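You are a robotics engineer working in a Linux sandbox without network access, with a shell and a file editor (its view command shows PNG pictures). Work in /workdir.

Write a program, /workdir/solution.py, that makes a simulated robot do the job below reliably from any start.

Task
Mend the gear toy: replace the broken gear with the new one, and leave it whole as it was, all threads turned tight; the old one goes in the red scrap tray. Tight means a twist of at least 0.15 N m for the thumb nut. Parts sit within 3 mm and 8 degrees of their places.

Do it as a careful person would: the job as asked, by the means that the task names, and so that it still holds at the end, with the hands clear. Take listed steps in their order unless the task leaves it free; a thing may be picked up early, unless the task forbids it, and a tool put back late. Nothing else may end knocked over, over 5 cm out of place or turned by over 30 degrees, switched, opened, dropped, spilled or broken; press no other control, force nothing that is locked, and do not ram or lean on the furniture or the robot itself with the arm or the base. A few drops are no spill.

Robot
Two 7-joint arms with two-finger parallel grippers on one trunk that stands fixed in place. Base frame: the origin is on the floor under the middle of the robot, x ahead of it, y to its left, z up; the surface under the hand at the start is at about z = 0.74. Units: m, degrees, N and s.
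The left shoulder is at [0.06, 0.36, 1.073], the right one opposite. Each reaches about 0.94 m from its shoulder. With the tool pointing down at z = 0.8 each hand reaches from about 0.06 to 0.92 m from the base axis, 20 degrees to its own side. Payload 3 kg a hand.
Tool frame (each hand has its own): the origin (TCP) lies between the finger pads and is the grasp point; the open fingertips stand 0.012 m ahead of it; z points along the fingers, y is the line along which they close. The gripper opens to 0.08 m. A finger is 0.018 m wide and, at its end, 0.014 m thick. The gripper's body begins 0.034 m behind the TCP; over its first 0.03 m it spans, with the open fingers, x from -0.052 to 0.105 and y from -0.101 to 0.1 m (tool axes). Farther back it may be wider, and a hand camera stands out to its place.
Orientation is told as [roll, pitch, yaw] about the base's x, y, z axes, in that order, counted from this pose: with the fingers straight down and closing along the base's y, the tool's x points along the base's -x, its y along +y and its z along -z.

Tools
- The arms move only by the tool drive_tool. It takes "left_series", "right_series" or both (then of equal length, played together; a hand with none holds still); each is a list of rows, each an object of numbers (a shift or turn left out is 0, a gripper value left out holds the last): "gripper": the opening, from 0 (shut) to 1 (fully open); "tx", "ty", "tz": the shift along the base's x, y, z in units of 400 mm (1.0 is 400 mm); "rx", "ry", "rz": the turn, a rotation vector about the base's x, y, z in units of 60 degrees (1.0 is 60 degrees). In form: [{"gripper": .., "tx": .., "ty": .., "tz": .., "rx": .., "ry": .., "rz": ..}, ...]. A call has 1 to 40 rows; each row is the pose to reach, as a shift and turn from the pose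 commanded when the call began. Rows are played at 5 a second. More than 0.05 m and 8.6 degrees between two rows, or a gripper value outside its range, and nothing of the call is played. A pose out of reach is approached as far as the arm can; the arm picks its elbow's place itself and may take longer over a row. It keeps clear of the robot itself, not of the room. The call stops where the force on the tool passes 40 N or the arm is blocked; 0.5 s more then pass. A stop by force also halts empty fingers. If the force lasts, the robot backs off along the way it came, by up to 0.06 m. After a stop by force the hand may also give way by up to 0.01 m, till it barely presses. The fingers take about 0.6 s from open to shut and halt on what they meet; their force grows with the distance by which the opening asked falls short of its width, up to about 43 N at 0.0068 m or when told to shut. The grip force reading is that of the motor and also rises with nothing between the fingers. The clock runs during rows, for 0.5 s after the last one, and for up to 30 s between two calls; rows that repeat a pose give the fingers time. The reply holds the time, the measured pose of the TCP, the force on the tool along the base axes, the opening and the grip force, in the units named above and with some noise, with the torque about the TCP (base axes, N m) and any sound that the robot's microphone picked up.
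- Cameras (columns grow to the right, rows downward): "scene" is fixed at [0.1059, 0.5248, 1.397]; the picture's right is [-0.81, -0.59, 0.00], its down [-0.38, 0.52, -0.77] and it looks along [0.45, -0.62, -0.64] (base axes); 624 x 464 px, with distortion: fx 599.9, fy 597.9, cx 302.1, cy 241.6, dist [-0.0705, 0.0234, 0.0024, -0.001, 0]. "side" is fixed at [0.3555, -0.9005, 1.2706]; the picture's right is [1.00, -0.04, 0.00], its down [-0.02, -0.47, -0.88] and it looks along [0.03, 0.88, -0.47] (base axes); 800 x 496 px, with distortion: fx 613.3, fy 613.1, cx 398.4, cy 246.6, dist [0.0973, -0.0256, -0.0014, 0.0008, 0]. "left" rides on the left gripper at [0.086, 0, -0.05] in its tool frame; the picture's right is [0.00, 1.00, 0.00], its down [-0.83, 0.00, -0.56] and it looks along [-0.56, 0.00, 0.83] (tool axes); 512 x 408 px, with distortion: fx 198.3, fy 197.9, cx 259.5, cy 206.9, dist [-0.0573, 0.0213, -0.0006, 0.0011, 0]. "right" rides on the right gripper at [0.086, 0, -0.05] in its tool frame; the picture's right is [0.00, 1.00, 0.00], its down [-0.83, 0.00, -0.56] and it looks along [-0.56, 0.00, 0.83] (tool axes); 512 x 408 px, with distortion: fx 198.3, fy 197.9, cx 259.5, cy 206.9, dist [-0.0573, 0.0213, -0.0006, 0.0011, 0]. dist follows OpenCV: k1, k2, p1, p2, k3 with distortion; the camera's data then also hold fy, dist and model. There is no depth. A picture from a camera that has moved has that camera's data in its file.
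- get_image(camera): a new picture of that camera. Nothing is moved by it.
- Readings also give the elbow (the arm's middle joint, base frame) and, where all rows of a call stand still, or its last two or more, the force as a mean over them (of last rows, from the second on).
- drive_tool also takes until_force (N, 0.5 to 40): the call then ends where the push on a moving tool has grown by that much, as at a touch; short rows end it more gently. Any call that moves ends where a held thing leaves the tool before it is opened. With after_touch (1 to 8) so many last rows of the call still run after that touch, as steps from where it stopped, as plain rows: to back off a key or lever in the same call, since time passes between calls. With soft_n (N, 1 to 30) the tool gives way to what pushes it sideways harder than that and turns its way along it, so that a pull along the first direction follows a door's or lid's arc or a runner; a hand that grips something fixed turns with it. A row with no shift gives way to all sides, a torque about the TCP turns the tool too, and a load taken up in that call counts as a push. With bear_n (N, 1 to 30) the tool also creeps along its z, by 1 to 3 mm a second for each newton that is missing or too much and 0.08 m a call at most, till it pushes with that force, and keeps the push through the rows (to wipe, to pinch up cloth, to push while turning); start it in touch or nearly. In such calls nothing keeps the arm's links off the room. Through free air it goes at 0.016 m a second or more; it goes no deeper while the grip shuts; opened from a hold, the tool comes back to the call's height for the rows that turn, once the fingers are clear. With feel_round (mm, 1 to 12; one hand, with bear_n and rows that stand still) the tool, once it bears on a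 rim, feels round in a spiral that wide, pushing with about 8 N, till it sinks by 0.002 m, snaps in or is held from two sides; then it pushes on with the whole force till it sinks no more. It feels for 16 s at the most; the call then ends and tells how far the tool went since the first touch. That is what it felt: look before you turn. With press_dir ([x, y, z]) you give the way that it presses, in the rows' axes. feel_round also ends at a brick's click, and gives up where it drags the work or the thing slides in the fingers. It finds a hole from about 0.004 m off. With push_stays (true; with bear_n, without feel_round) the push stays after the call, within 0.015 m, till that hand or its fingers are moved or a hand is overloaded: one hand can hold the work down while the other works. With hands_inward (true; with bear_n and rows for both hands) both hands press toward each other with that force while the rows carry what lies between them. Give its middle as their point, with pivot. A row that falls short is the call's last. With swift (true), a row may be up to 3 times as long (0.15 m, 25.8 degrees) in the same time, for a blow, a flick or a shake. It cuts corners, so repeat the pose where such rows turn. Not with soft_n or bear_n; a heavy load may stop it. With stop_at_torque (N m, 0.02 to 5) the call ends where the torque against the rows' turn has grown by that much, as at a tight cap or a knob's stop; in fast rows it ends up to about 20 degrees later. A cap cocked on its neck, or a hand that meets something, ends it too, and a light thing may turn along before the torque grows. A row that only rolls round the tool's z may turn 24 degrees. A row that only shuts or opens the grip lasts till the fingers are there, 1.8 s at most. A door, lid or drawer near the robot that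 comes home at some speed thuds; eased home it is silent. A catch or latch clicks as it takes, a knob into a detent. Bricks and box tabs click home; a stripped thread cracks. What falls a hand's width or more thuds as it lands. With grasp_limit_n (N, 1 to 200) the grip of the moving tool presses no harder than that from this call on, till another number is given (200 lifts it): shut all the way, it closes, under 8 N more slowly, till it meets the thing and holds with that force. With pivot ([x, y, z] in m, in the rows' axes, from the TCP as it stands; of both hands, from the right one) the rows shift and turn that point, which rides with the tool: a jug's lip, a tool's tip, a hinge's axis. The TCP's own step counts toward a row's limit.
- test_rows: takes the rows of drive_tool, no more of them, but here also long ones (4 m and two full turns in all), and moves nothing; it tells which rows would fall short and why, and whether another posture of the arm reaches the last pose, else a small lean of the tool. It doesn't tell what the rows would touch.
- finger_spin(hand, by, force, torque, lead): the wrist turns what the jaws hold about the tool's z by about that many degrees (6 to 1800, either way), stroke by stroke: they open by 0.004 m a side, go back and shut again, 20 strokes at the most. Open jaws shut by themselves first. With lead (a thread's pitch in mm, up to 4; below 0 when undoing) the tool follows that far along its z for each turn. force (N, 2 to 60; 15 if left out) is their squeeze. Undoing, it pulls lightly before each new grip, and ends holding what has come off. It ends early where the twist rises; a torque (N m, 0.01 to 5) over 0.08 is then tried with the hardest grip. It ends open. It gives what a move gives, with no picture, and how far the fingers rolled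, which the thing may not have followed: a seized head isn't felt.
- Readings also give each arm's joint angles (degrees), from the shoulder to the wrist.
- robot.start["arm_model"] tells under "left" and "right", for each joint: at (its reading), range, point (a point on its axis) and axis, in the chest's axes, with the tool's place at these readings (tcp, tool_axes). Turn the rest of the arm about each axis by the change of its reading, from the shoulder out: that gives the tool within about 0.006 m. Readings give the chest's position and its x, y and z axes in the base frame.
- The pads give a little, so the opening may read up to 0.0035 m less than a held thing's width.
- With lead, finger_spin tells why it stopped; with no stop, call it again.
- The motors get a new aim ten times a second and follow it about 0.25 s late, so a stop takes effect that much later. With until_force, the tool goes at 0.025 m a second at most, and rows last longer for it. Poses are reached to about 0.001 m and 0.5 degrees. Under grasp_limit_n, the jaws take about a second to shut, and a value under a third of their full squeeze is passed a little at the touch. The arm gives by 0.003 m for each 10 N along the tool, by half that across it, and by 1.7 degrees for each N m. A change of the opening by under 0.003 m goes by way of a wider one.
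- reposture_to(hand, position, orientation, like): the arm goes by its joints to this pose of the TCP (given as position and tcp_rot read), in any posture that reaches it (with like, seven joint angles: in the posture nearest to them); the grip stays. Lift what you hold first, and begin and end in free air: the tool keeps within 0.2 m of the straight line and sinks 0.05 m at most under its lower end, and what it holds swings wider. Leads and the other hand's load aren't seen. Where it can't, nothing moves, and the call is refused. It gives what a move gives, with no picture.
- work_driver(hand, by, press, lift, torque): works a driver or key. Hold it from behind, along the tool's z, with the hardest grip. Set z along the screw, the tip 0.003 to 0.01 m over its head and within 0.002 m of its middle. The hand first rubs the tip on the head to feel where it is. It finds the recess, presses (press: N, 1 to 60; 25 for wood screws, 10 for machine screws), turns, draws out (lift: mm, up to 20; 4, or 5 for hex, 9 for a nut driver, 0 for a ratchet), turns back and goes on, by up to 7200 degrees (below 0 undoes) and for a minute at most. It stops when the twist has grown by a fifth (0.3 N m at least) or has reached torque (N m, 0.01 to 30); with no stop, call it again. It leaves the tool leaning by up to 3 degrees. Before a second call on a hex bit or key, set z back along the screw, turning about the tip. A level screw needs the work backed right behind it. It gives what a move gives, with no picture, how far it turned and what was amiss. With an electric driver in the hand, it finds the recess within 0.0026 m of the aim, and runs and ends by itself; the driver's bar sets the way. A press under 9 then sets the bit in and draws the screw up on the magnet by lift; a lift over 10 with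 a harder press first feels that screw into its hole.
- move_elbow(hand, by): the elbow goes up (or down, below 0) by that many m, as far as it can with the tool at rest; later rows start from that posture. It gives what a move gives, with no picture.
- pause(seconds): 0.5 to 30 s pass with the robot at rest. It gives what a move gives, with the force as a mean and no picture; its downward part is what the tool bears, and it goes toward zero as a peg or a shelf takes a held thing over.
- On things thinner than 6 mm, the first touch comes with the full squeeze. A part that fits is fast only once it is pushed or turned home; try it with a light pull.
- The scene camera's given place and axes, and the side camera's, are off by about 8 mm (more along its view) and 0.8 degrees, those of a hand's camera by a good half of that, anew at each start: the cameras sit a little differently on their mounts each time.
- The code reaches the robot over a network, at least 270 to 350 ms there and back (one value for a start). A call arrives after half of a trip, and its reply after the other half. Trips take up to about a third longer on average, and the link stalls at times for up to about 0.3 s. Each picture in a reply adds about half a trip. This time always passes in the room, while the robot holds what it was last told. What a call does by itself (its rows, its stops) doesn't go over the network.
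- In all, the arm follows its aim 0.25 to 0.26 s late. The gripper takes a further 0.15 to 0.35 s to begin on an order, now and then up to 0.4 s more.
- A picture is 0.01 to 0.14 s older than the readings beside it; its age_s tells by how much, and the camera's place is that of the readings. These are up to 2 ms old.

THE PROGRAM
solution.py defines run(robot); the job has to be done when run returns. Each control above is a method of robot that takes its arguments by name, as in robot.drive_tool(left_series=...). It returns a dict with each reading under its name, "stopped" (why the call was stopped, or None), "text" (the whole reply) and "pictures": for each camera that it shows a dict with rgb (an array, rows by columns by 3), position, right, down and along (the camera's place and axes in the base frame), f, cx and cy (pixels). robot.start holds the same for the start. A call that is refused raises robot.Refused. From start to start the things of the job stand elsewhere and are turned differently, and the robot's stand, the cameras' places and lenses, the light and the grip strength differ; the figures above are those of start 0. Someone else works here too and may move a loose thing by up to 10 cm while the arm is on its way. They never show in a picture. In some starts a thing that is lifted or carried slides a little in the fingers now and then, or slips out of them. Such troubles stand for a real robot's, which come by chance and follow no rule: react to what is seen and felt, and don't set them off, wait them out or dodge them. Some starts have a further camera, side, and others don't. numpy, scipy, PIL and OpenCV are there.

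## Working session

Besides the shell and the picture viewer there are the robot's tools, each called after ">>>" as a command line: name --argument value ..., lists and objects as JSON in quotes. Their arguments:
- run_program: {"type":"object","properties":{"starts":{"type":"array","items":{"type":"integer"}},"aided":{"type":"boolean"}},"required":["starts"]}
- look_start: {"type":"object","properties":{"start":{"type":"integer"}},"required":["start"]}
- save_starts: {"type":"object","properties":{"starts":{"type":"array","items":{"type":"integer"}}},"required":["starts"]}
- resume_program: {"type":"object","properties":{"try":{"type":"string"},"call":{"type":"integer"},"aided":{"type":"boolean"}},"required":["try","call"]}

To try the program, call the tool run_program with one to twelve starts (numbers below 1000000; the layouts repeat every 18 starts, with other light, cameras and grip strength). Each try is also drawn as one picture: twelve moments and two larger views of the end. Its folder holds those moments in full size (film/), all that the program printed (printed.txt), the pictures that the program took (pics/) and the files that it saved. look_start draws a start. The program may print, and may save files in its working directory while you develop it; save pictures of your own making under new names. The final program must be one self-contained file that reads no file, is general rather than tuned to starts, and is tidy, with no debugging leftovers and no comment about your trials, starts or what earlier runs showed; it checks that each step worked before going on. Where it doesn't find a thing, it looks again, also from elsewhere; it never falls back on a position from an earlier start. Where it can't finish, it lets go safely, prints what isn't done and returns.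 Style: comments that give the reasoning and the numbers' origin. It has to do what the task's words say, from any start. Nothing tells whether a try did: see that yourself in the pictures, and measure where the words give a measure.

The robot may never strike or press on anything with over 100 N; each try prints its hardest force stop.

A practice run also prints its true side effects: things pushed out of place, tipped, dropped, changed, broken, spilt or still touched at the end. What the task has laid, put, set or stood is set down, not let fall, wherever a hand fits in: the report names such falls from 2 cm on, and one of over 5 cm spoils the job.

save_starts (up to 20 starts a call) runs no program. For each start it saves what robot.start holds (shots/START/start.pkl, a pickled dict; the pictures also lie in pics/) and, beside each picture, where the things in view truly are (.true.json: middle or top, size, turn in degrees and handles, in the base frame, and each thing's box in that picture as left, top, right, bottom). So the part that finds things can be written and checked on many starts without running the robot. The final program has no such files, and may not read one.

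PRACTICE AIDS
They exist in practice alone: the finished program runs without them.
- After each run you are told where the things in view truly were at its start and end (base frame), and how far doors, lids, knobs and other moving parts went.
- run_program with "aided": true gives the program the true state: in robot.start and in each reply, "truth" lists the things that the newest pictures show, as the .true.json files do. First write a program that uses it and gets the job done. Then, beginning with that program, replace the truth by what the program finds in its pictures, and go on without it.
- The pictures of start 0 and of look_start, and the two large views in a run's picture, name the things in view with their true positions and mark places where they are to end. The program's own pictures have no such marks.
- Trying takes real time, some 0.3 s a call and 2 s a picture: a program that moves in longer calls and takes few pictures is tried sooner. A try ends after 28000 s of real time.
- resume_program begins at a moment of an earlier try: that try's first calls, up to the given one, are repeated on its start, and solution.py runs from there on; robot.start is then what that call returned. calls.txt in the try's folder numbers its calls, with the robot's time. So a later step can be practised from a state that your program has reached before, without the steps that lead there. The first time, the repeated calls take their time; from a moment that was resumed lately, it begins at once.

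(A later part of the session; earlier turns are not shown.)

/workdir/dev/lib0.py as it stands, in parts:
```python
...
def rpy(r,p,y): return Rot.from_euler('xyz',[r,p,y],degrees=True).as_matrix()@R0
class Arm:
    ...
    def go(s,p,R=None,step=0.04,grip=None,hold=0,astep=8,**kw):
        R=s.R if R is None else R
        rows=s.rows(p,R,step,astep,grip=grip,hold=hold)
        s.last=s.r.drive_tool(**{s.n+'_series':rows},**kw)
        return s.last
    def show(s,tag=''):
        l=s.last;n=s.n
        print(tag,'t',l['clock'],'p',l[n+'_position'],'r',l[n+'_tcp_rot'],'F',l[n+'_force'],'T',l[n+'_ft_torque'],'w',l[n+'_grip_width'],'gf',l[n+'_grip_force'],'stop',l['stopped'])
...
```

>>> run_program --starts '[15]' --aided true

```text
start 15: the program ran to its end; ended at 38 s after 24 calls; force stops 0; side effects: none; picture: runs/002_start15/film.png
truly, at the start (base frame, m): gear toy base middle [0.38, -0.089, 0.777], turned -90.0 degrees; crank gear middle [0.38, -0.047, 0.788], turned -75.0 degrees; flower gear middle [0.381, -0.131, 0.788], turned -75.0 degrees; new gear middle [0.494, -0.236, 0.759], turned 116.0 degrees; gear cover middle [0.38, -0.089, 0.795], turned -90.0 degrees; thumb nut middle [0.38, -0.005, 0.801], turned -90.0 degrees; thumb nut middle [0.381, -0.173, 0.801], turned -90.0 degrees; crank middle [0.383, -0.058, 0.819], turned -75.0 degrees; flower wheel middle [0.381, -0.133, 0.816], turned -75.0 degrees; broken gear middle [0.383, -0.089, 0.778], turned -90.0 degrees; scrap top [0.474, 0.161, 0.753], turned -90.0 degrees; red scrap tray middle [0.474, 0.161, 0.761], turned -90.0 degrees; gear toy leaflet middle [0.743, 0.01, 0.873], turned -87.0 degrees; repair board middle [0.396, -0.11, 0.744], turned -90.0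 degrees; sample pot plant middle [0.874, -0.44, 0.851], turned -90.0 degrees; tennis ball middle [0.634, 0.42, 0.777], turned 101.0 degrees
truly, at the end (base frame, m): gear toy base middle [0.38, -0.089, 0.777], turned -90.0 degrees; crank gear middle [0.38, -0.047, 0.788], turned -75.0 degrees; flower gear middle [0.381, -0.131, 0.788], turned -75.0 degrees; new gear middle [0.494, -0.236, 0.759], turned 116.0 degrees; gear cover middle [0.38, -0.089, 0.795], turned -90.0 degrees; thumb nut middle [0.38, -0.005, 0.801], turned -90.0 degrees; thumb nut middle [0.381, -0.173, 0.801], turned -90.0 degrees; crank middle [0.383, -0.058, 0.819], turned -75.0 degrees; flower wheel middle [0.381, -0.133, 0.816], turned -75.0 degrees; broken gear middle [0.383, -0.089, 0.778], turned -90.0 degrees; scrap top [0.474, 0.161, 0.753], turned -90.0 degrees; repair board middle [0.396, -0.11, 0.744], turned -90.0 degrees; red scrap tray middle [0.474, 0.161, 0.761], turned -90.0 degrees; gear toy leaflet middle [0.743, 0.01, 0.873], turned -87.0 degrees; tennis ball middle [0.634, 0.42, 0.777], turned 101.0 degrees; white odds dish middle [0.634, 0.42, 0.751], turned -78.0 degrees
ot: [0.0, 0.0, 0.0]
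left_force: [-0.7, 0.0, 1.1]
left_ft_torque: [-0.01, 0.0, 0.0]
left_grip_width: 0.0801
left_grip_force: 0.1
left_joint angles: [6.2, -39.3, -11.3, 150.2, -7.7, 68.8, 0.2]
left_elbow: [-0.0762, 0.3891, 1.3685]
right_position: [0.5462, -0.3966, 1.0509]
right_tcp_rot: [0.0, 0.0, 0.0]
right_force: [0.1, 0.2, 0.8]
right_ft_torque: [-0.01, -0.03, 0.0]
right_grip_width: 0.0799
right_grip_force: 0.0
right_joint angles: [-4.8, -8.8, 0.5, 131.9, 0.1, 57.0, -4.4]
right_elbow: [0.0956, -0.3624, 1.396]
left joints allow a turn about the tool's z of: [260.0, -180.0]
chest position: [-0.0003, -0.0001, 1.0729]
chest axes: [[1.0, 0.0, 0.0001], [0.0, 1.0, 0.0], [-0.0001, 0.0, 1.0]]
[] ['stopped', 'text', 'clock', 'left_position', 'left_tcp_rot', 'left_force', 'left_ft_torque', 'left_grip_width', 'left_grip_force', 'left_joint angles', 'left_elbow', 'right_position', 'right_tcp_rot', 'right_force', 'right_ft_torque', 'right_grip_width', 'right_grip_force', 'right_joint angles', 'right_elbow', "left joints allow a turn about the tool's z of", 'chest position', 'chest axes', 'truth', 'pictures']
top t 5.7 p [0.3791, -0.0886, 0.9994] r [-0.2, -0.1, 0.0] F [0.7, 0.2, -0.8] T [0.0, 0.05, -0.02] w 0.0799 gf 0.0 stop None
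taken
leaf t 8.2 p [0.5915, 0.0094, 0.9582] r [0.0, -19.5, 3.0] F [-0.2, 0.2, -0.1] T [0.0, -0.08, 0.01] w 0.0799 gf 0.1 stop None
leaf t 10.3 p [0.6815, 0.1286, 0.9787] r [0.0, -20.0, 3.0] F [0.6, -0.3, 0.4] T [0.03, -0.01, 0.01] w 0.0799 gf 0.0 stop None
leaf t 12.2 p [0.6865, 0.0148, 0.978] r [0.4, -20.5, 3.1] F [0.2, 0.2, 0.6] T [0.01, -0.02, -0.06] w 0.0799 gf 0.1 stop None
leaf t 14.3 p [0.6819, -0.1129, 0.9779] r [-0.1, -20.1, 2.9] F [0.8, 0.4, 0.3] T [-0.01, -0.02, -0.02] w 0.0799 gf 0.0 stop None
leaf t 17.8 p [0.635, 0.1284, 0.8991] r [-0.2, -20.1, 2.9] F [0.2, 0.2, -0.3] T [-0.03, 0.01, 0.02] w 0.0799 gf 0.1 stop None
leaf t 20.5 p [0.6359, 0.0111, 0.8967] r [0.1, -19.7, 3.3] F [-0.4, 0.2, 0.5] T [0.01, 0.0, 0.01] w 0.0799 gf 0.0 stop None
leaf t 22.6 p [0.6358, -0.1101, 0.8985] r [0.2, -19.8, 2.9] F [-0.3, -0.8, -0.2] T [-0.03, 0.0, -0.01] w 0.0799 gf 0.0 stop None
toy t 26.9 p [0.3815, -0.0879, 0.87] r [-0.2, 0.3, -0.2] F [0.2, 0.4, 0.4] T [0.03, 0.03, 0.04] w 0.0799 gf 0.0 stop None
toy t 30.7 p [0.3787, -0.0902, 0.8692] r [0.2, 0.3, 90.6] F [0.1, -0.4, 0.0] T [0.04, 0.01, 0.01] w 0.0799 gf 0.0 stop None
toy t 36.9 p [0.379, -0.0887, 0.8713] r [0.0, -0.4, -90.2] F [0.0, 0.0, -1.0] T [-0.01, -0.01, -0.01] w 0.0799 gf 0.0 stop None
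```

```bash
cd /workdir; ls -R runs/002_start15 | head -80; cat runs/002_start15/calls.txt | cut -c1-200; ls
```

```text
runs/002_start15:
calls.txt
film
film.png
log.pkl
pics
printed.txt
solution.py

runs/002_start15/film:
00_0s.png
01_6s.png
02_6s.png
03_12s.png
04_18s.png
05_18s.png
06_23s.png
07_23s.png
08_31s.png
09_37s.png
10_37s.png
11_38s.png

runs/002_start15/pics:
000_left.json
000_left.png
000_right.json
000_right.png
000_scene.json
000_scene.png
000_side.json
000_side.png
004_right.json
004_right.png
006_right.json
006_right.png
008_right.json
008_right.png
011_right.json
011_right.png
013_right.json
013_right.png
016_right.json
016_right.png
018_right.json
018_right.png
020_right.json
020_right.png
024_right.json
024_right.png
027_right.json
027_right.png
030_right.json
030_right.png
1 3.1 s drive_tool
2 5.7 s drive_tool
3 6.0 s get_image
4 8.2 s drive_tool
5 8.5 s get_image
6 10.3 s drive_tool
7 10.6 s get_image
8 12.2 s drive_tool
9 12.5 s get_image
10 14.3 s drive_tool
11 14.7 s get_image
12 17.8 s drive_tool
13 18.1 s get_image
14 20.5 s drive_tool
15 20.8 s get_image
16 22.6 s drive_tool
17 22.9 s get_image
18 25.2 s drive_tool
19 26.9 s drive_tool
20 27.4 s get_image
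21 30.7 s drive_tool
22 31.1 s get_image
23 36.9 s drive_tool
24 37.3 s get_image
dev
pics
runs
shots
solution.py
start0
```

```bash
cd /workdir; cat > dev/tile.py <<'E'
import sys,cv2,numpy as np
# tile.py out cols scale files...
out,cols,sc=sys.argv[1],int(sys.argv[2]),float(sys.argv[3])
ims=[]
for f in sys.argv[4:]:
    crop=None
    if '@' in f: f,c=f.split('@'); crop=[int(x) for x in c.split(',')]
    im=cv2.imread(f)
    if crop: im=im[crop[1]:crop[3],crop[0]:crop[2]]
    im=cv2.resize(im,None,fx=sc,fy=sc,interpolation=cv2.INTER_CUBIC if sc>=1 else cv2.INTER_AREA)
    cv2.putText(im,f.split('/')[-1][:-4],(4,14),0,0.5,(0,255,255),1)
    ims.append(im)
h=max(i.shape[0] for i in ims); w=max(i.shape[1] for i in ims)
ims=[np.pad(i,((0,h-i.shape[0]),(0,w-i.shape[1]),(0,0))) for i in ims]
while len(ims)%cols: ims.append(np.zeros_like(ims[0]))
cv2.imwrite(out,np.vstack([np.hstack(ims[i:i+cols]) for i in range(0,len(ims),cols)]))
E
P=runs/002_start15/pics; python3 dev/tile.py dev/a.png 2 1.8 $P/006_right.png $P/008_right.png $P/011_right.png $P/013_right.png; python3 dev/tile.py dev/b.png 2 1.8 $P/016_right.png $P/018_right.png $P/020_right.png $P/004_right.png;  python3 dev/tile.py dev/c.png 2 1.8 $P/024_right.png $P/027_right.png $P/030_right.png
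```

```text
(no output)
```

View /workdir/dev/a.png

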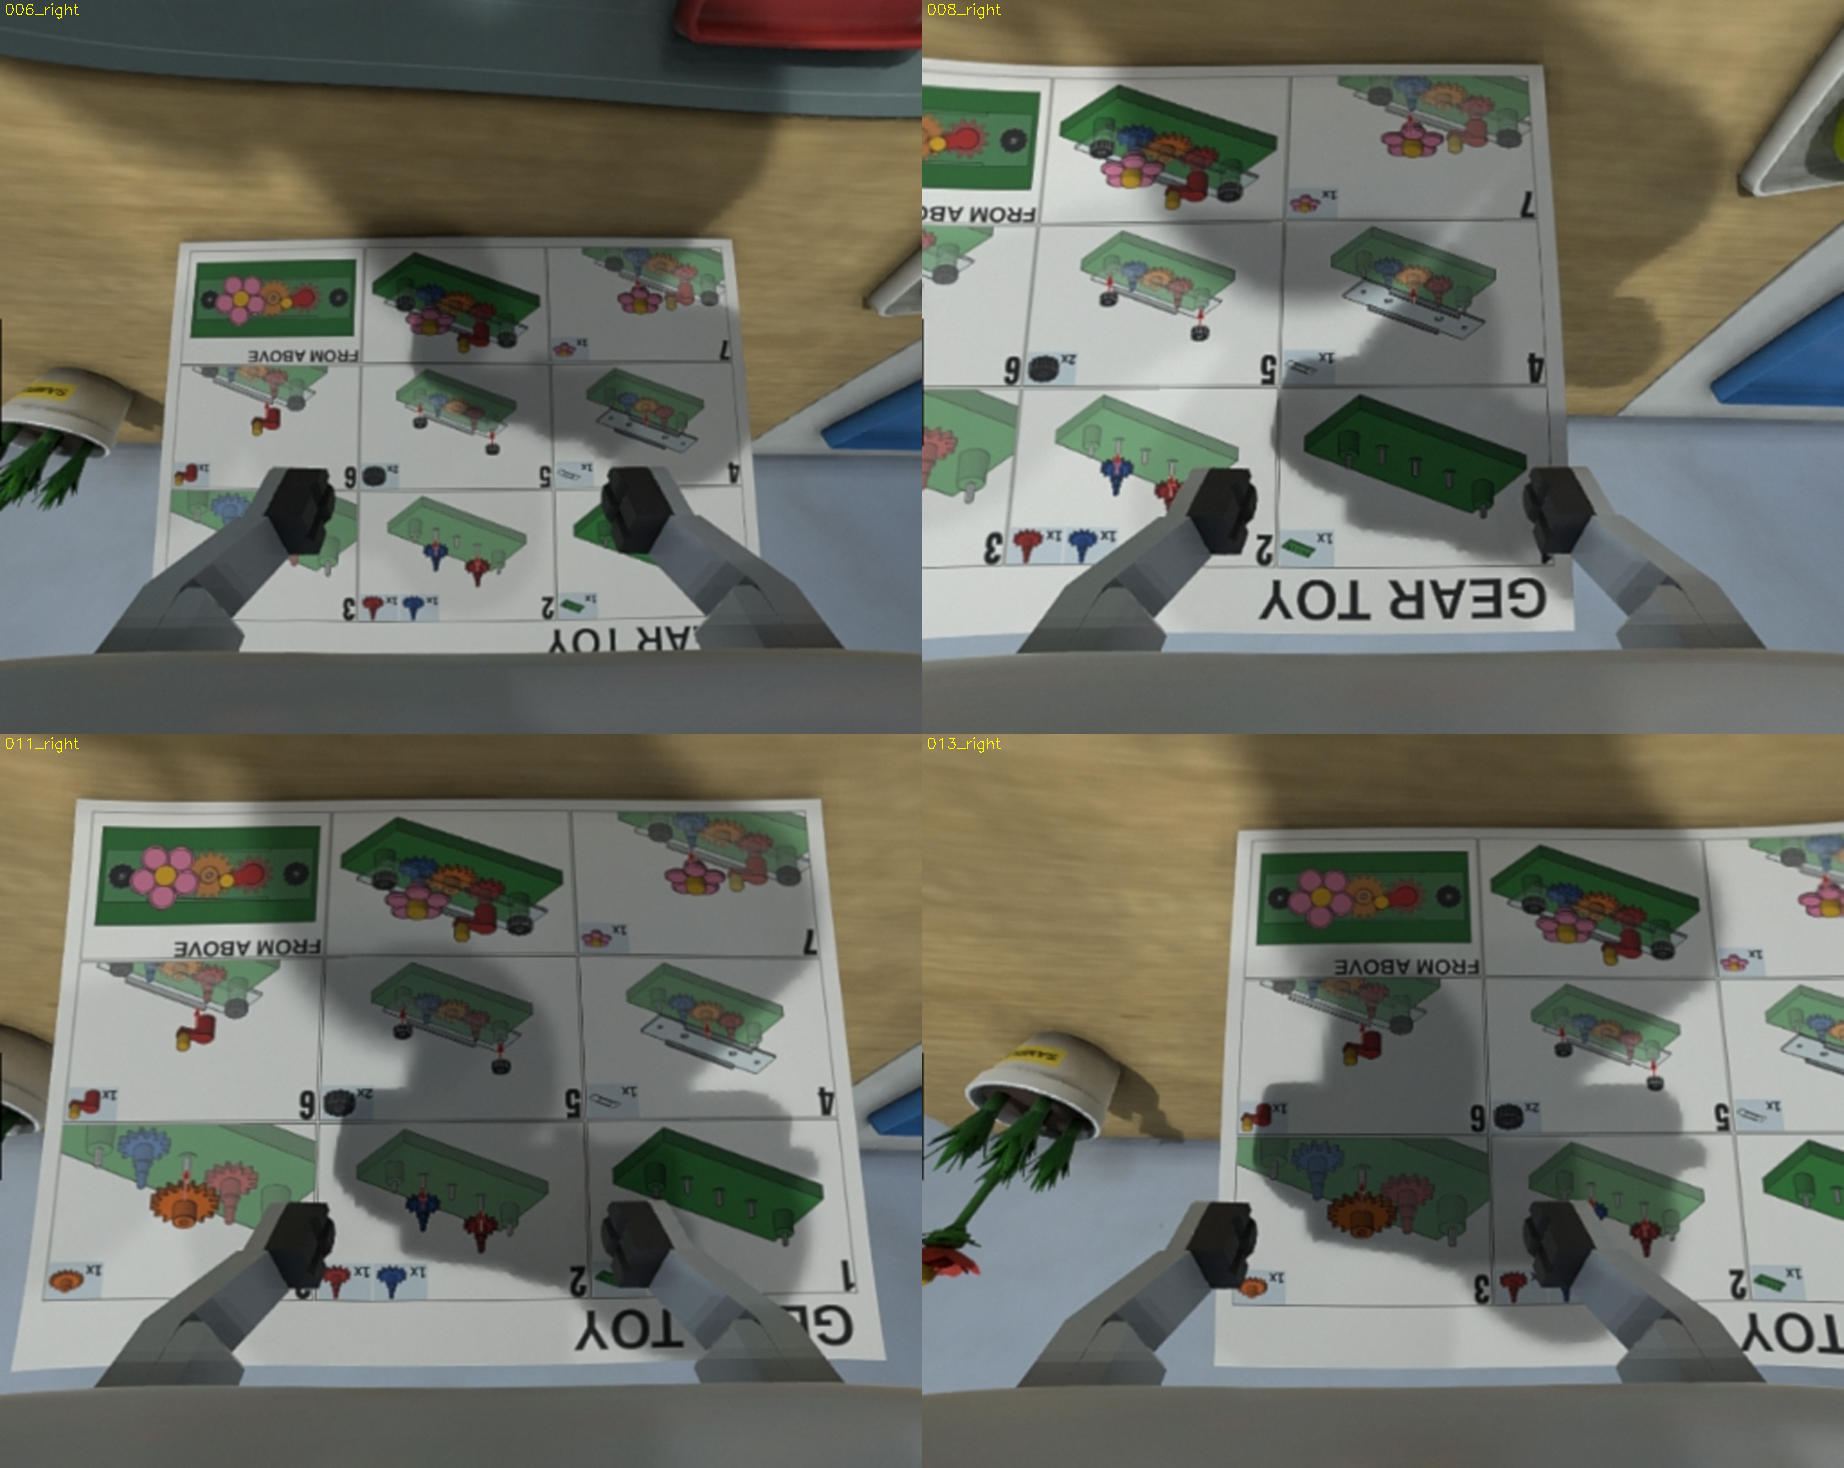

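View /workdir/dev/b.png

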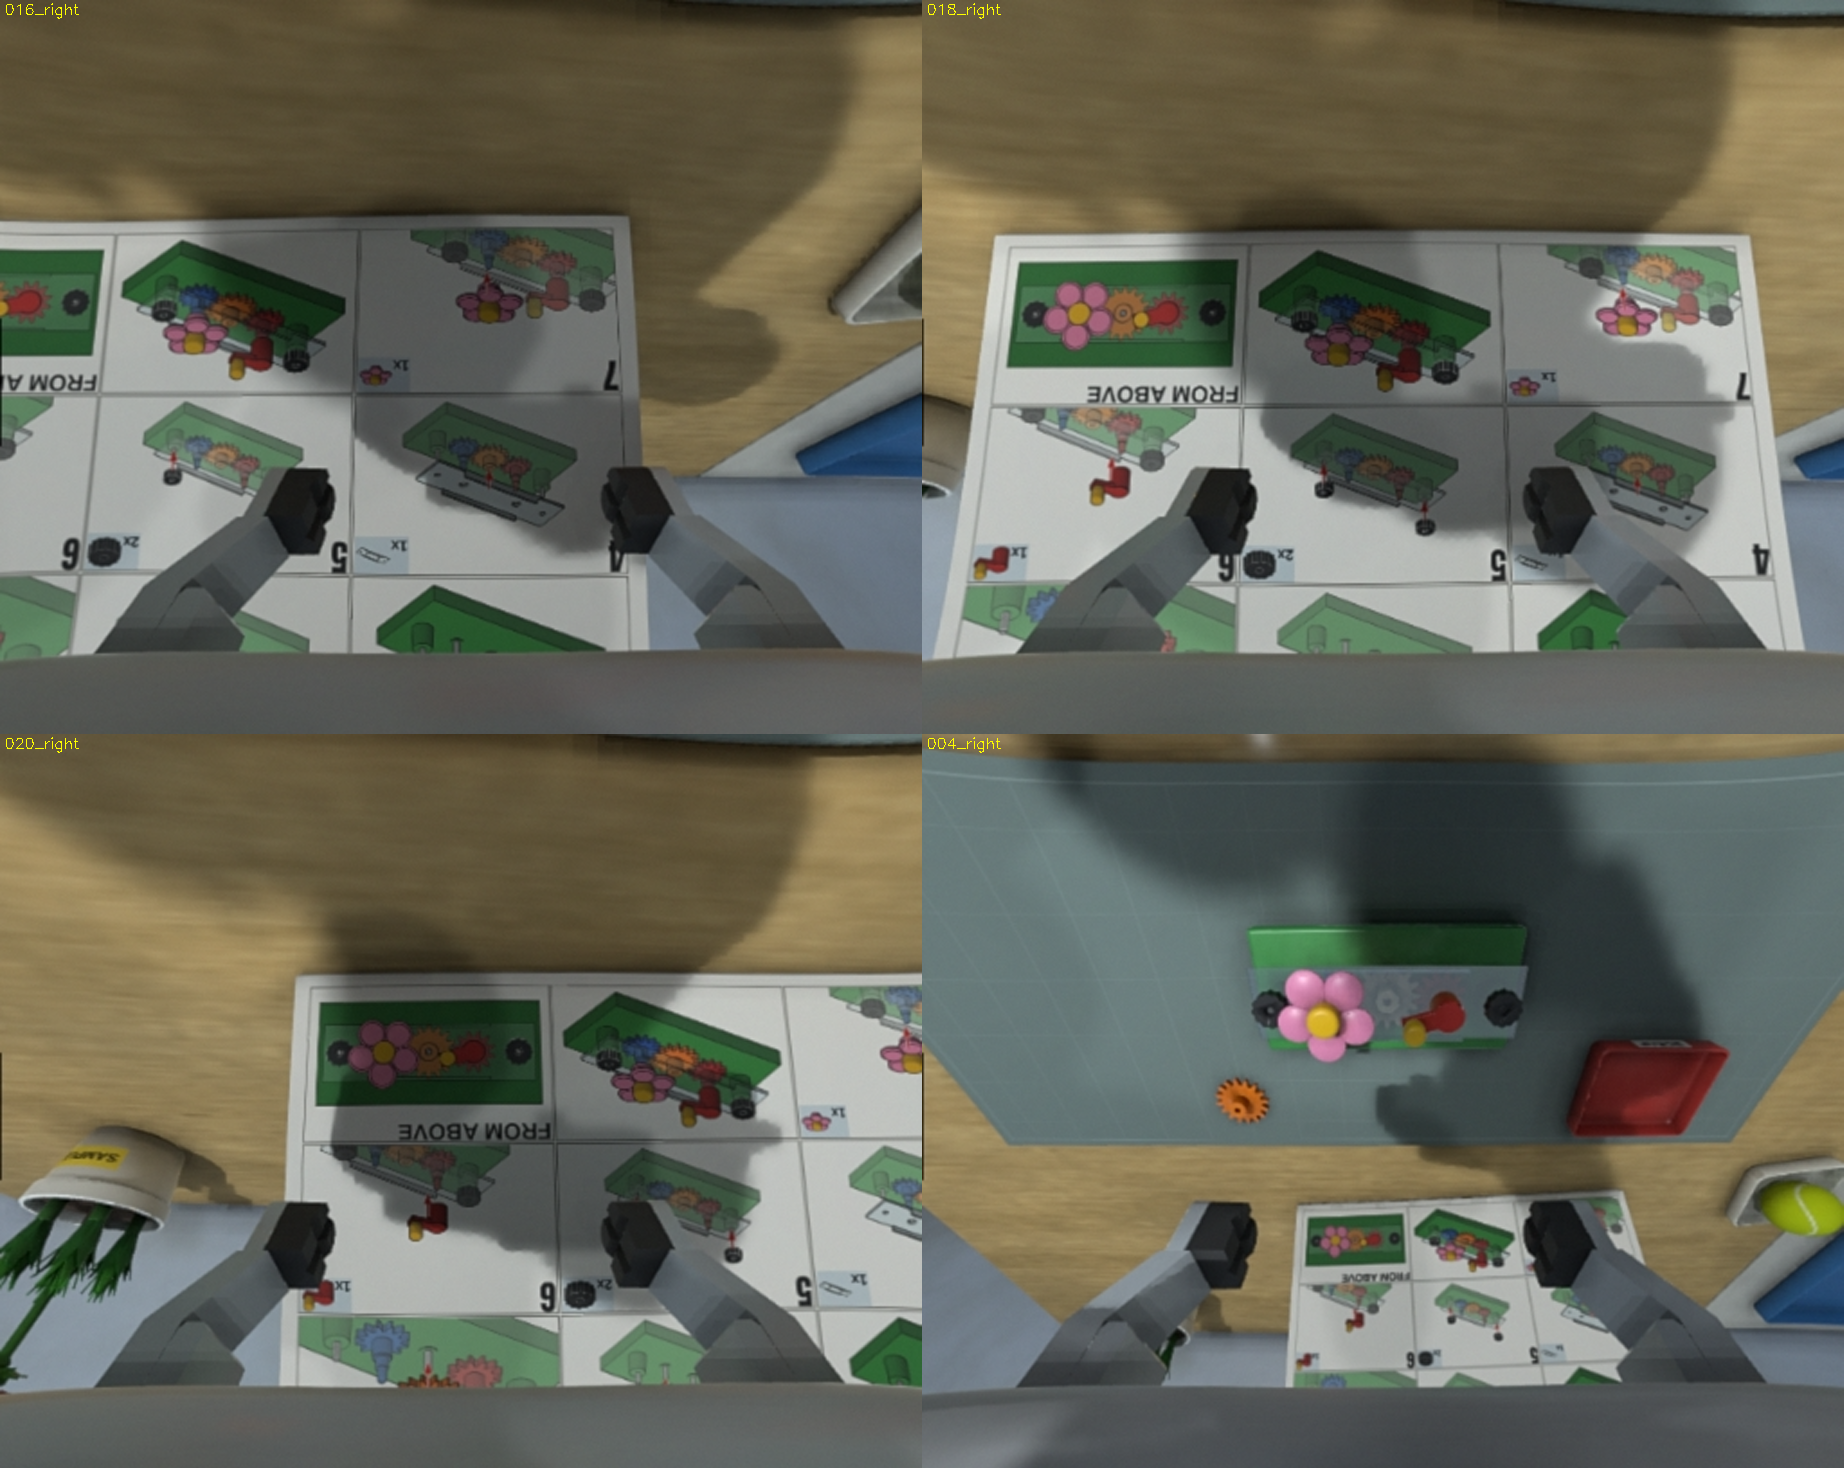

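View /workdir/dev/c.png

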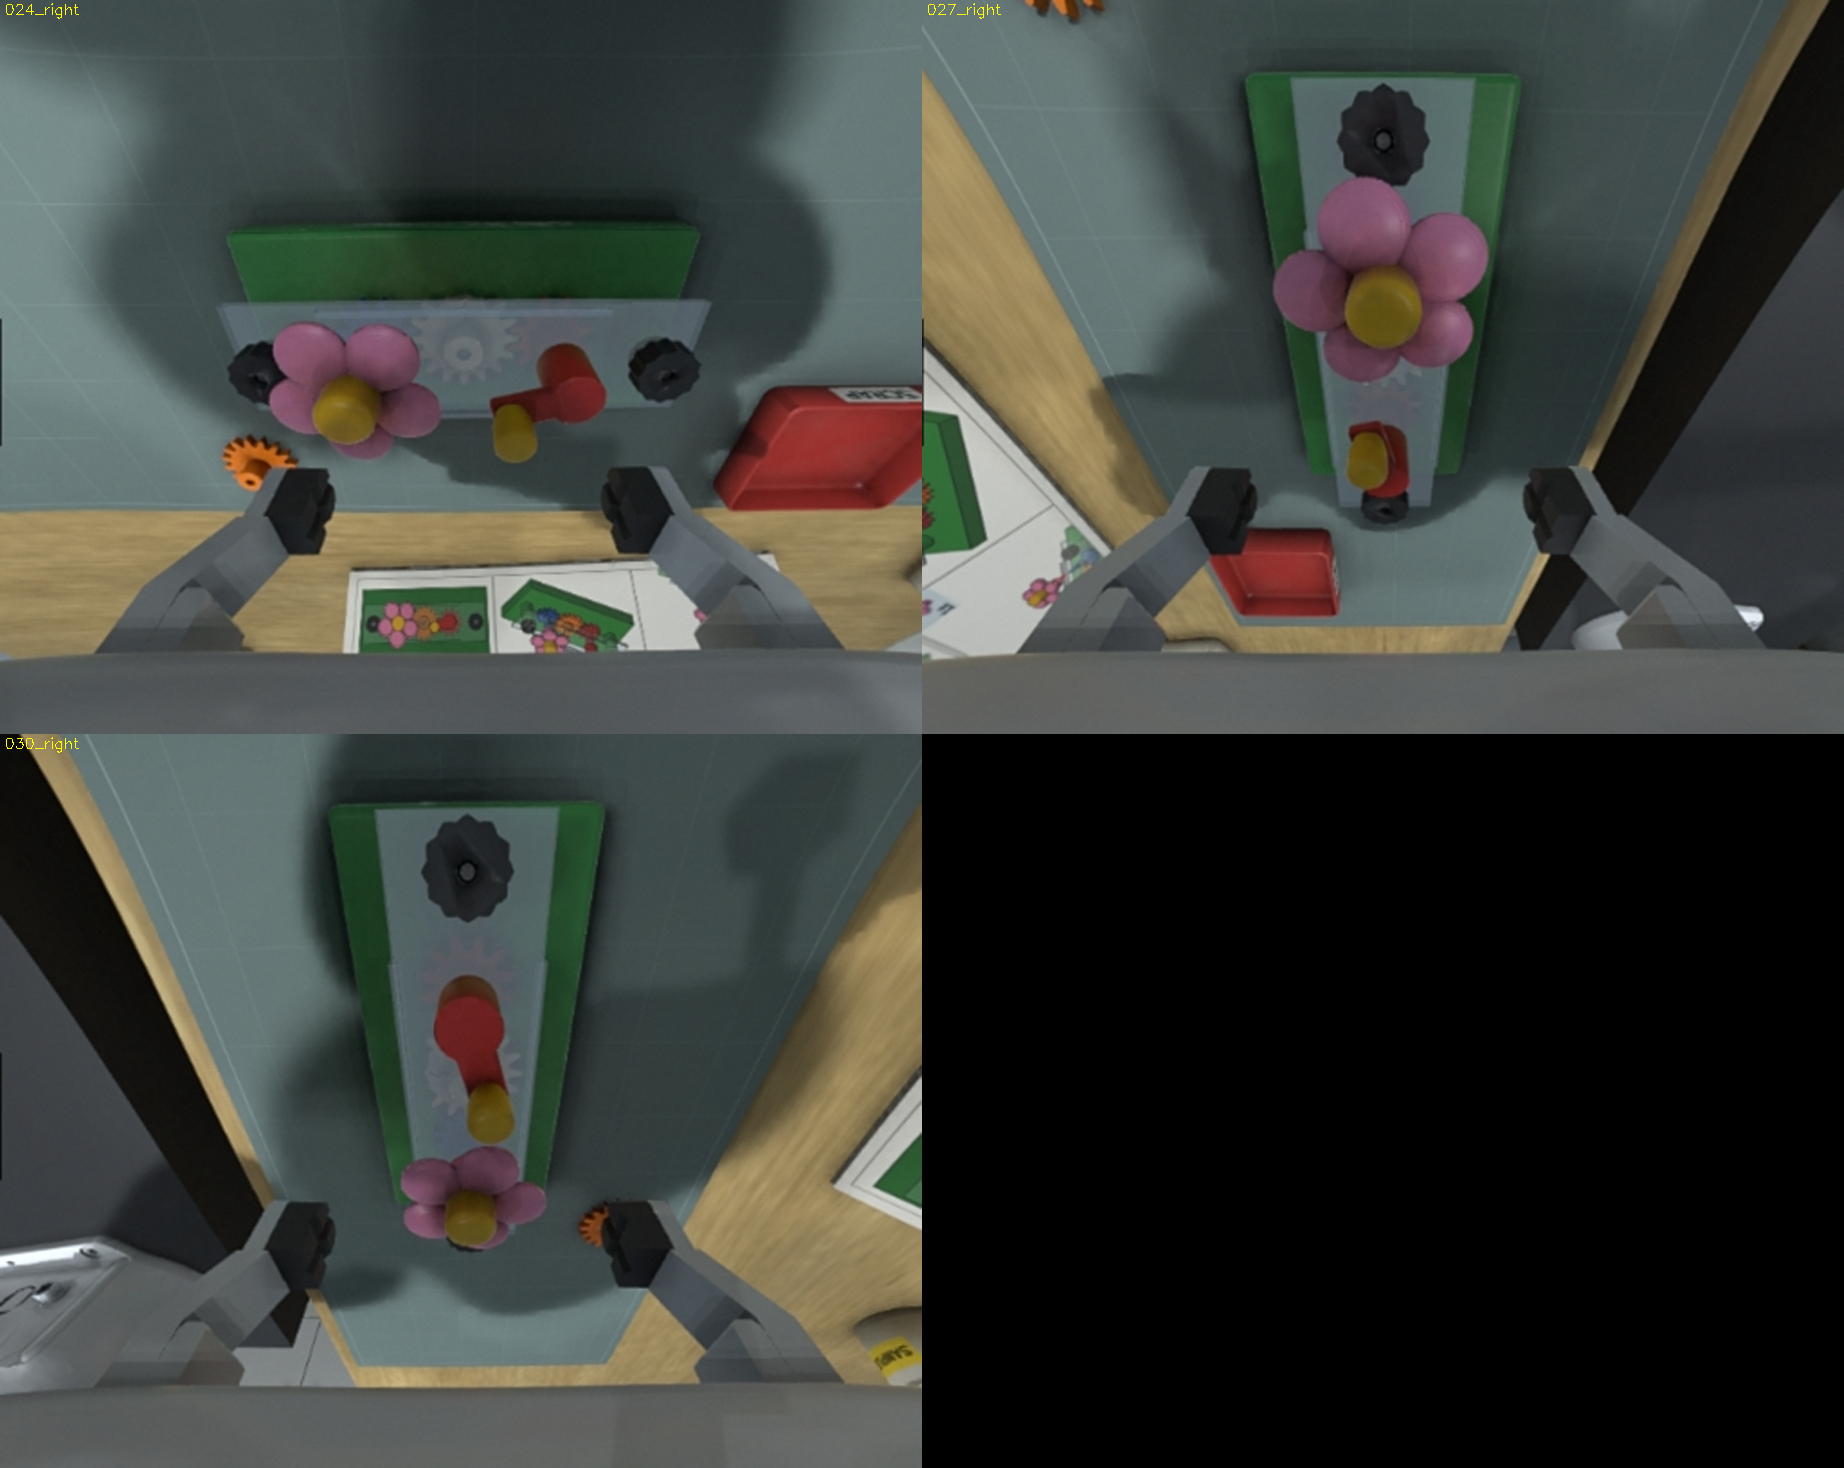

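```bash
cd /workdir; cat >> dev/lib0.py <<'E'
def fine(a,p,R,n=4,tol=0.0002,quiet=True):
    for i in range(n):
        e=np.linalg.norm(np.array(p)-a.p); w=np.linalg.norm(Rot.from_matrix(R@a.R.T).as_rotvec(degrees=True))
        if not quiet: print('  fine',i,np.round((a.p-p)*1000,1),round(w,2))
        if e<tol and w<0.2: break
        a.go(p,R,hold=1)
def grip(a,w,**kw):
    a.last=a.r.drive_tool(**{a.n+'_series':[{'gripper':w/0.08}]},**kw); return a.last
def rel(a,d,step=0.04,**kw):
    n=max(1,int(np.ceil(np.linalg.norm(d)/step-1e-6)))
    rows=[dict(tx=d[0]*i/n/.4,ty=d[1]*i/n/.4,tz=d[2]*i/n/.4) for i in range(1,n+1)]
    rows+= [rows[-1]]*kw.pop('hold',0)
    a.last=a.r.drive_tool(**{a.n+'_series':rows},**kw); return a.last
def tr(rep,names=None):
    for t in rep['truth']:
        if t['name'] in ('gear toy leaflet','scrap','tennis ball','white odds dish','sample pot plant','repair board'): continue
        if names and t['name'] not in names: continue
        print('     ',t['name'],t['centre'],t['yaw'],t['tilt'],t['foot_top_z'])
E
cat dev/lib0.py > solution.py; cat >> solution.py <<'E'
def run(robot):
    a=Arm(robot,'right'); b=Arm(robot,'left')
    b.go([0.4,0.4,1.1])
    c=np.array([0.3804,-0.0892,0]); yaw=-89.7
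    u=np.array([np.cos(np.radians(yaw)),np.sin(np.radians(yaw)),0]); v=np.array([-u[1],u[0],0]); Z=np.array([0,0,1.])
    P=lambda x,y,z:c+u*x+v*y+Z*z
    log=[]
    def snap(tag):
        r=robot.get_image(camera='right'); a.show(tag)
        log.append((tag,r)); return r
    R=rpy(0,0,yaw+90)
    a.go(P(0.042,0,0.9),R,grip=0.045)
    fine(a,P(0.042,0,0.86),R,n=6,quiet=False)
    fine(a,P(0.042,0,0.834),R,n=6,quiet=False); snap('above flower')
    grip(a,0); a.show('grip'); print(a.last['text']); snap('held')
    for i in range(10):
        rel(a,[0,0,0.0015],hold=2); a.show('pull')
    tr(snap('pulled'))
    rel(a,[0,0,0.04]); tr(snap('up'))
    a.go(P(0.06,0.11,0.87)); a.go(P(0.06,0.11,0.795))
    rel(a,[0,0,-0.02],step=0.002,until_force=2); a.show('down'); print(a.last['text'])
    grip(a,0.045); rel(a,[0,0,0.06]); tr(snap('laid'))
    R=rpy(0,0,yaw+90-75)
    a.go(P(-0.042,0,0.88),R)
    fine(a,P(-0.042,0,0.86),R,n=3); snap('above crank')
    fine(a,P(-0.042,0,0.815),R,n=3); snap('at crank')
    grip(a,0); a.show('grip'); snap('held')
    for i in range(10):
        rel(a,[0,0,0.0015],hold=2); a.show('pull')
    tr(snap('pulled'))
    rel(a,[0,0,0.04]); tr(snap('up'))
    pickle.dump(log,open('log.pkl','wb'))
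E
```

```text
(no output)
```

>>> run_program --starts '[15]' --aided true

```text
start 15: the program ran to its end; ended at 77 s after 60 calls; force stops 1, the hardest at 41 N; side effects: none; picture: runs/003_start15/film.png
truly, at the start (base frame, m): gear toy base middle [0.38, -0.089, 0.777], turned -90.0 degrees; crank gear middle [0.38, -0.047, 0.788], turned -75.0 degrees; flower gear middle [0.381, -0.131, 0.788], turned -75.0 degrees; new gear middle [0.494, -0.236, 0.759], turned 116.0 degrees; gear cover middle [0.38, -0.089, 0.795], turned -90.0 degrees; thumb nut middle [0.38, -0.005, 0.801], turned -90.0 degrees; thumb nut middle [0.381, -0.173, 0.801], turned -90.0 degrees; crank middle [0.383, -0.058, 0.819], turned -75.0 degrees; flower wheel middle [0.381, -0.133, 0.816], turned -75.0 degrees; broken gear middle [0.383, -0.089, 0.778], turned -90.0 degrees; scrap top [0.474, 0.161, 0.753], turned -90.0 degrees; red scrap tray middle [0.474, 0.161, 0.761], turned -90.0 degrees; gear toy leaflet middle [0.743, 0.01, 0.873], turned -87.0 degrees; repair board middle [0.396, -0.11, 0.744], turned -90.0 degrees; sample pot plant middle [0.874, -0.44, 0.851], turned -90.0 degrees; tennis ball middle [0.634, 0.42, 0.777], turned 101.0 degrees
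truly, at the end (base frame, m): gear toy base middle [0.488, -0.106, 0.78], turned -88.0 degrees; crank gear middle [0.487, -0.063, 0.79], turned -74.0 degrees; flower gear middle [0.49, -0.147, 0.792], turned -75.0 degrees; new gear middle [0.494, -0.236, 0.759], turned 115.0 degrees; gear cover middle [0.488, -0.105, 0.798], turned -88.0 degrees; thumb nut middle [0.486, -0.021, 0.802], turned -88.0 degrees; thumb nut middle [0.491, -0.189, 0.806], turned -88.0 degrees; crank middle [0.49, -0.073, 0.821], turned -74.0 degrees; flower wheel middle [0.49, -0.149, 0.82], turned -75.0 degrees; broken gear middle [0.492, -0.106, 0.781], turned -88.0 degrees; scrap top [0.474, 0.161, 0.753], turned -90.0 degrees; repair board middle [0.396, -0.11, 0.744], turned -90.0 degrees; red scrap tray middle [0.474, 0.161, 0.761], turned -90.0 degrees; gear toy leaflet middle [0.743, 0.01, 0.873], turned -87.0 degrees; tennis ball middle [0.634, 0.42, 0.777], turned 101.0 degrees; white odds dish middle [0.634, 0.42, 0.751], turned -78.0 degrees
t 65.9 p [0.3807, -0.0469, 0.8214] r [-0.2, -0.2, -74.7] F [-0.1, -0.1, 0.4] T [-0.02, -0.03, 0.02] w 0.0 gf 20.6 stop None
pull t 67.3 p [0.3807, -0.0468, 0.8229] r [-0.2, -0.2, -74.7] F [0.8, 0.6, -0.3] T [0.01, 0.0, 0.0] w 0.0 gf 20.3 stop None
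pull t 68.8 p [0.3807, -0.0468, 0.8244] r [-0.2, -0.2, -74.7] F [-0.2, -0.3, -0.6] T [-0.03, 0.03, -0.01] w 0.0 gf 20.6 stop None
pull t 70.2 p [0.3807, -0.0468, 0.826] r [-0.2, -0.2, -74.7] F [-0.5, 0.6, 0.2] T [0.03, -0.01, -0.01] w 0.0 gf 20.3 stop None
pull t 71.6 p [0.3814, -0.0461, 0.8272] r [-0.2, -0.2, -74.7] F [0.3, 0.1, -1.2] T [-0.02, 0.01, -0.01] w 0.0 gf 20.3 stop None
pull t 73.0 p [0.3804, -0.0469, 0.8283] r [-0.2, -0.2, -74.7] F [-0.3, 0.4, 0.4] T [0.0, -0.01, 0.01] w 0.0 gf 19.9 stop None
pull t 74.5 p [0.3808, -0.047, 0.8298] r [-0.1, -0.2, -74.7] F [-0.7, 0.1, 0.0] T [0.0, -0.01, 0.03] w 0.0 gf 20.4 stop None
pulled t 74.5 p [0.3808, -0.047, 0.8298] r [-0.1, -0.2, -74.7] F [-0.7, 0.1, 0.0] T [0.0, -0.01, 0.03] w 0.0 gf 20.4 stop None
      gear toy base [0.488, -0.106, 0.78] -88.0 2 [0.749, 0.811]
      crank gear [0.487, -0.063, 0.79] -74.0 2 [0.769, 0.81]
      flower gear [0.49, -0.147, 0.792] -75.0 2 [0.771, 0.813]
      new gear [0.494, -0.236, 0.759] 115.0 0 [0.749, 0.769]
      gear cover [0.488, -0.105, 0.798] -88.0 2 [0.79, 0.807]
      thumb nut [0.486, -0.021, 0.802] -88.0 2 [0.794, 0.809]
      thumb nut [0.491, -0.189, 0.806] -88.0 2 [0.799, 0.814]
      crank [0.49, -0.073, 0.821] -74.0 2 [0.798, 0.844]
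      flower wheel [0.49, -0.149, 0.82] -75.0 2 [0.8, 0.84]
      broken gear [0.492, -0.106, 0.781] -88.0 2 [0.77, 0.792]
      red scrap tray [0.474, 0.161, 0.761] -90.0 0 [0.749, 0.773]
up t 76.0 p [0.3815, -0.0478, 0.8709] r [-0.1, -0.2, -74.8] F [0.3, 0.0, 0.2] T [0.04, -0.01, -0.03] w 0.0 gf 20.9 stop None
      gear toy base [0.488, -0.106, 0.78] -88.0 2 [0.749, 0.811]
      crank gear [0.487, -0.063, 0.79] -74.0 2 [0.769, 0.81]
      flower gear [0.49, -0.147, 0.792] -75.0 2 [0.771, 0.813]
      new gear [0.494, -0.236, 0.759] 115.0 0 [0.749, 0.769]
      gear cover [0.488, -0.105, 0.798] -88.0 2 [0.79, 0.807]
      thumb nut [0.486, -0.021, 0.802] -88.0 2 [0.794, 0.809]
      thumb nut [0.491, -0.189, 0.806] -88.0 2 [0.799, 0.814]
      crank [0.49, -0.073, 0.821] -74.0 2 [0.798, 0.844]
      flower wheel [0.49, -0.149, 0.82] -75.0 2 [0.8, 0.84]
      broken gear [0.492, -0.106, 0.781] -88.0 2 [0.77, 0.792]
      red scrap tray [0.474, 0.161, 0.761] -90.0 0 [0.749, 0.773]
```

```bash
cd /workdir; grep -v -E '^(left|chest|right_(j|e))' runs/003_start15/printed.txt | cut -c1-170 | head -90
```

```text
  fine 0 [-1.3 -0.  39.4] 0.37
  fine 1 [1.3 1.2 0.1] 0.3
  fine 2 [ 0.9 -1.4 -0.1] 0.36
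  fine 3 [-0.5  0.3  0.3] 0.41
  fine 4 [-0.7  0.2  0.2] 0.46
  fine 5 [-0.  -0.3  0.1] 0.36
  fine 0 [-0.  -0.2 26.2] 0.24
  fine 1 [ 0.4 -0.  -0.2] 0.24
  fine 2 [-0.4 -0.5  0.8] 0.5
  fine 3 [ 0.2  0.2 -0.1] 0.24
  fine 4 [0.3 0.3 0. ] 0.36
  fine 5 [-0.1 -0.6 -0.2] 0.28
above flower t 19.7 p [0.3809, -0.1309, 0.8339] r [-0.2, 0.3, 0.6] F [0.4, 0.0, -0.3] T [-0.01, 0.03, 0.01] w 0.0447 gf 0.1 stop None
grip t 21.6 p [0.381, -0.1309, 0.834] r [-0.2, 0.3, 0.6] F [-0.6, 0.4, 0.3] T [0.02, 0.03, 0.0] w 0.02 gf 29.1 stop None
clock: 21.6
right_position: [0.381, -0.1309, 0.834]
right_tcp_rot: [-0.2, 0.3, 0.6]
right_force: [-0.6, 0.4, 0.3]
right_mean force: [-0.21, -0.16, 0.04]
right_ft_torque: [0.02, 0.03, 0.0]
right_grip_width: 0.02
right_grip_force: 29.1
right joints allow a turn about the tool's z of: [80.0, -290.0]
held t 21.6 p [0.381, -0.1309, 0.834] r [-0.2, 0.3, 0.6] F [-0.6, 0.4, 0.3] T [0.02, 0.03, 0.0] w 0.02 gf 29.1 stop None
pull t 23.5 p [0.3807, -0.1309, 0.8348] r [-0.2, 0.2, 0.6] F [1.0, -0.3, -0.9] T [-0.03, -0.03, 0.02] w 0.02 gf 29.4 stop None
pull t 24.9 p [0.3806, -0.1311, 0.8353] r [-0.2, 0.3, 0.6] F [0.6, 0.5, -2.7] T [0.02, 0.02, 0.04] w 0.02 gf 28.9 stop None
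pull t 26.4 p [0.3807, -0.1306, 0.8371] r [-0.2, 0.3, 0.6] F [0.2, -0.1, -3.3] T [-0.01, -0.03, 0.01] w 0.02 gf 29.3 stop None
pull t 27.9 p [0.3806, -0.1307, 0.8385] r [-0.2, 0.3, 0.6] F [0.8, 0.3, -4.3] T [0.01, 0.01, -0.01] w 0.02 gf 28.9 stop None
pull t 29.3 p [0.3805, -0.1308, 0.8405] r [-0.2, 0.3, 0.6] F [0.3, 0.3, -4.0] T [0.0, -0.02, -0.02] w 0.02 gf 28.9 stop None
pull t 30.8 p [0.3805, -0.1308, 0.8415] r [-0.2, 0.3, 0.6] F [0.0, 0.4, -3.0] T [0.01, -0.01, 0.01] w 0.02 gf 29.0 stop None
pull t 32.2 p [0.3805, -0.1309, 0.8433] r [-0.2, 0.3, 0.6] F [-0.4, 0.1, -3.9] T [-0.03, -0.02, -0.02] w 0.02 gf 28.8 stop None
pull t 33.7 p [0.3805, -0.1309, 0.8449] r [-0.3, 0.3, 0.6] F [0.4, 0.5, -4.1] T [-0.03, -0.04, -0.01] w 0.02 gf 29.2 stop None
pull t 35.1 p [0.3812, -0.1304, 0.8463] r [-0.4, 0.3, 0.6] F [0.3, 0.7, -4.8] T [-0.09, -0.04, -0.01] w 0.02 gf 29.0 stop None
pull t 36.6 p [0.381, -0.1306, 0.8475] r [-0.4, 0.3, 0.6] F [0.7, 0.9, -4.6] T [-0.13, -0.02, 0.0] w 0.02 gf 28.9 stop None
pulled t 36.6 p [0.381, -0.1306, 0.8475] r [-0.4, 0.3, 0.6] F [0.7, 0.9, -4.6] T [-0.13, -0.02, 0.0] w 0.02 gf 28.9 stop None
      gear toy base [0.38, -0.089, 0.786] -90.0 5 [0.749, 0.823]
      crank gear [0.38, -0.047, 0.793] -74.0 5 [0.771, 0.815]
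      flower gear [0.381, -0.131, 0.802] -75.0 1 [0.781, 0.822]
      new gear [0.494, -0.236, 0.759] 116.0 0 [0.749, 0.769]
      gear cover [0.38, -0.088, 0.804] -90.0 5 [0.79, 0.818]
      thumb nut [0.38, -0.004, 0.803] -90.0 5 [0.794, 0.811]
      thumb nut [0.381, -0.171, 0.817] -90.0 5 [0.809, 0.825]
      crank [0.383, -0.054, 0.825] -74.0 5 [0.801, 0.849]
      flower wheel [0.381, -0.133, 0.83] -75.0 1 [0.81, 0.849]
      broken gear [0.383, -0.089, 0.787] -90.0 5 [0.775, 0.799]
      red scrap tray [0.474, 0.161, 0.761] -90.0 0 [0.749, 0.773]
up t 38.3 p [0.3794, -0.1316, 0.8896] r [-0.5, 0.2, 0.6] F [0.8, 0.7, -5.0] T [-0.17, -0.01, 0.0] w 0.02 gf 29.1 stop None
      gear toy base [0.379, -0.091, 0.828] -89.0 5 [0.79, 0.865]
      crank gear [0.378, -0.048, 0.835] -74.0 5 [0.812, 0.857]
      flower gear [0.379, -0.132, 0.844] -75.0 1 [0.823, 0.864]
      new gear [0.494, -0.236, 0.759] 116.0 0 [0.749, 0.769]
      gear cover [0.379, -0.089, 0.846] -89.0 5 [0.831, 0.861]
      thumb nut [0.378, -0.005, 0.844] -89.0 5 [0.835, 0.852]
      thumb nut [0.38, -0.172, 0.859] -89.0 5 [0.851, 0.868]
      crank [0.381, -0.055, 0.867] -74.0 5 [0.842, 0.891]
      flower wheel [0.379, -0.134, 0.872] -75.0 1 [0.852, 0.891]
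      broken gear [0.382, -0.09, 0.829] -89.0 5 [0.816, 0.841]
      red scrap tray [0.474, 0.161, 0.761] -90.0 0 [0.749, 0.773]
down t 42.8 p [0.4909, -0.1482, 0.8384] r [0.2, 0.0, 0.3] F [0.1, 0.0, -0.2] T [0.04, 0.02, 0.01] w 0.0201 gf 29.1 stop stopped in row 2 (right hand): the force on the to
clock: 42.8
right_position: [0.4909, -0.1482, 0.8384]
right_tcp_rot: [0.2, 0.0, 0.3]
right_force: [0.1, 0.0, -0.2]
right_ft_torque: [0.04, 0.02, 0.01]
right_grip_width: 0.0201
right_grip_force: 29.1
right joints allow a turn about the tool's z of: [130.0, -280.0]
stops so far: 1, the hardest at 41 N
stopped in row 2 (right hand): the force on the tool changed by as much as was asked; the commanded pose now lies on the row's line, as far along as the tool got
laid t 45.9 p [0.4915, -0.149, 0.8961] r [-0.2, 0.1, 0.3] F [-0.5, -0.5, 0.4] T [0.03, -0.08, -0.03] w 0.0451 gf 0.1 stop None
      gear toy base [0.488, -0.106, 0.78] -88.0 2 [0.749, 0.811]
      crank gear [0.487, -0.063, 0.79] -74.0 2 [0.769, 0.81]
      flower gear [0.49, -0.147, 0.792] -75.0 2 [0.771, 0.813]
      new gear [0.494, -0.236, 0.759] 115.0 0 [0.749, 0.769]
      gear cover [0.488, -0.105, 0.798] -88.0 2 [0.79, 0.807]
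      thumb nut [0.486, -0.021, 0.802] -88.0 2 [0.794, 0.809]
      thumb nut [0.491, -0.189, 0.806] -88.0 2 [0.799, 0.814]
      crank [0.49, -0.073, 0.821] -74.0 2 [0.798, 0.844]
      flower wheel [0.49, -0.149, 0.82] -75.0 2 [0.8, 0.84]
      broken gear [0.492, -0.106, 0.781] -88.0 2 [0.77, 0.792]
      red scrap tray [0.474, 0.161, 0.761] -90.0 0 [0.749, 0.773]
above crank t 53.3 p [0.38, -0.0468, 0.8591] r [0.1, -0.2, -74.8] F [0.5, 0.1, -0.3] T [0.01, 0.0, 0.02] w 0.0451 gf 0.1 stop None
at crank t 57.7 p [0.3808, -0.0467, 0.8153] r [-0.2, -0.2, -74.7] F [0.6, -0.5, -0.1] T [-0.03, -0.02, 0.01] w 0.0451 gf 0.0 stop None
grip t 59.8 p [0.3807, -0.0468, 0.8154] r [-0.2, -0.2, -74.7] F [0.1, -0.1, -0.3] T [0.0, 0.04, -0.02] w 0.0 gf 20.7 stop None
held t 59.8 p [0.3807, -0.0468, 0.8154] r [-0.2, -0.2, -74.7] F [0.1, -0.1, -0.3] T [0.0, 0.04, -0.02] w 0.0 gf 20.7 stop None
pull t 61.7 p [0.3809, -0.0468, 0.8174] r [-0.2, -0.2, -74.7] F [0.4, -0.5, 0.0] T [0.02, 0.03, 0.02] w 0.0 gf 20.8 stop None
pull t 63.1 p [0.3807, -0.0468, 0.8183] r [-0.2, -0.2, -74.7] F [-0.1, 0.3, 0.6] T [0.01, 0.01, -0.02] w 0.0 gf 20.8 stop None
pull t 64.5 p [0.3807, -0.0468, 0.8203] r [-0.2, -0.2, -74.7] F [-0.2, -0.2, -0.4] T [0.04, 0.0, 0.0] w 0.0 gf 20.9 stop None
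pull t 65.9 p [0.3807, -0.0469, 0.8214] r [-0.2, -0.2, -74.7] F [-0.1, -0.1, 0.4] T [-0.02, -0.03, 0.02] w 0.0 gf 20.6 stop None
pull t 67.3 p [0.3807, -0.0468, 0.8229] r [-0.2, -0.2, -74.7] F [0.8, 0.6, -0.3] T [0.01, 0.0, 0.0] w 0.0 gf 20.3 stop None
```

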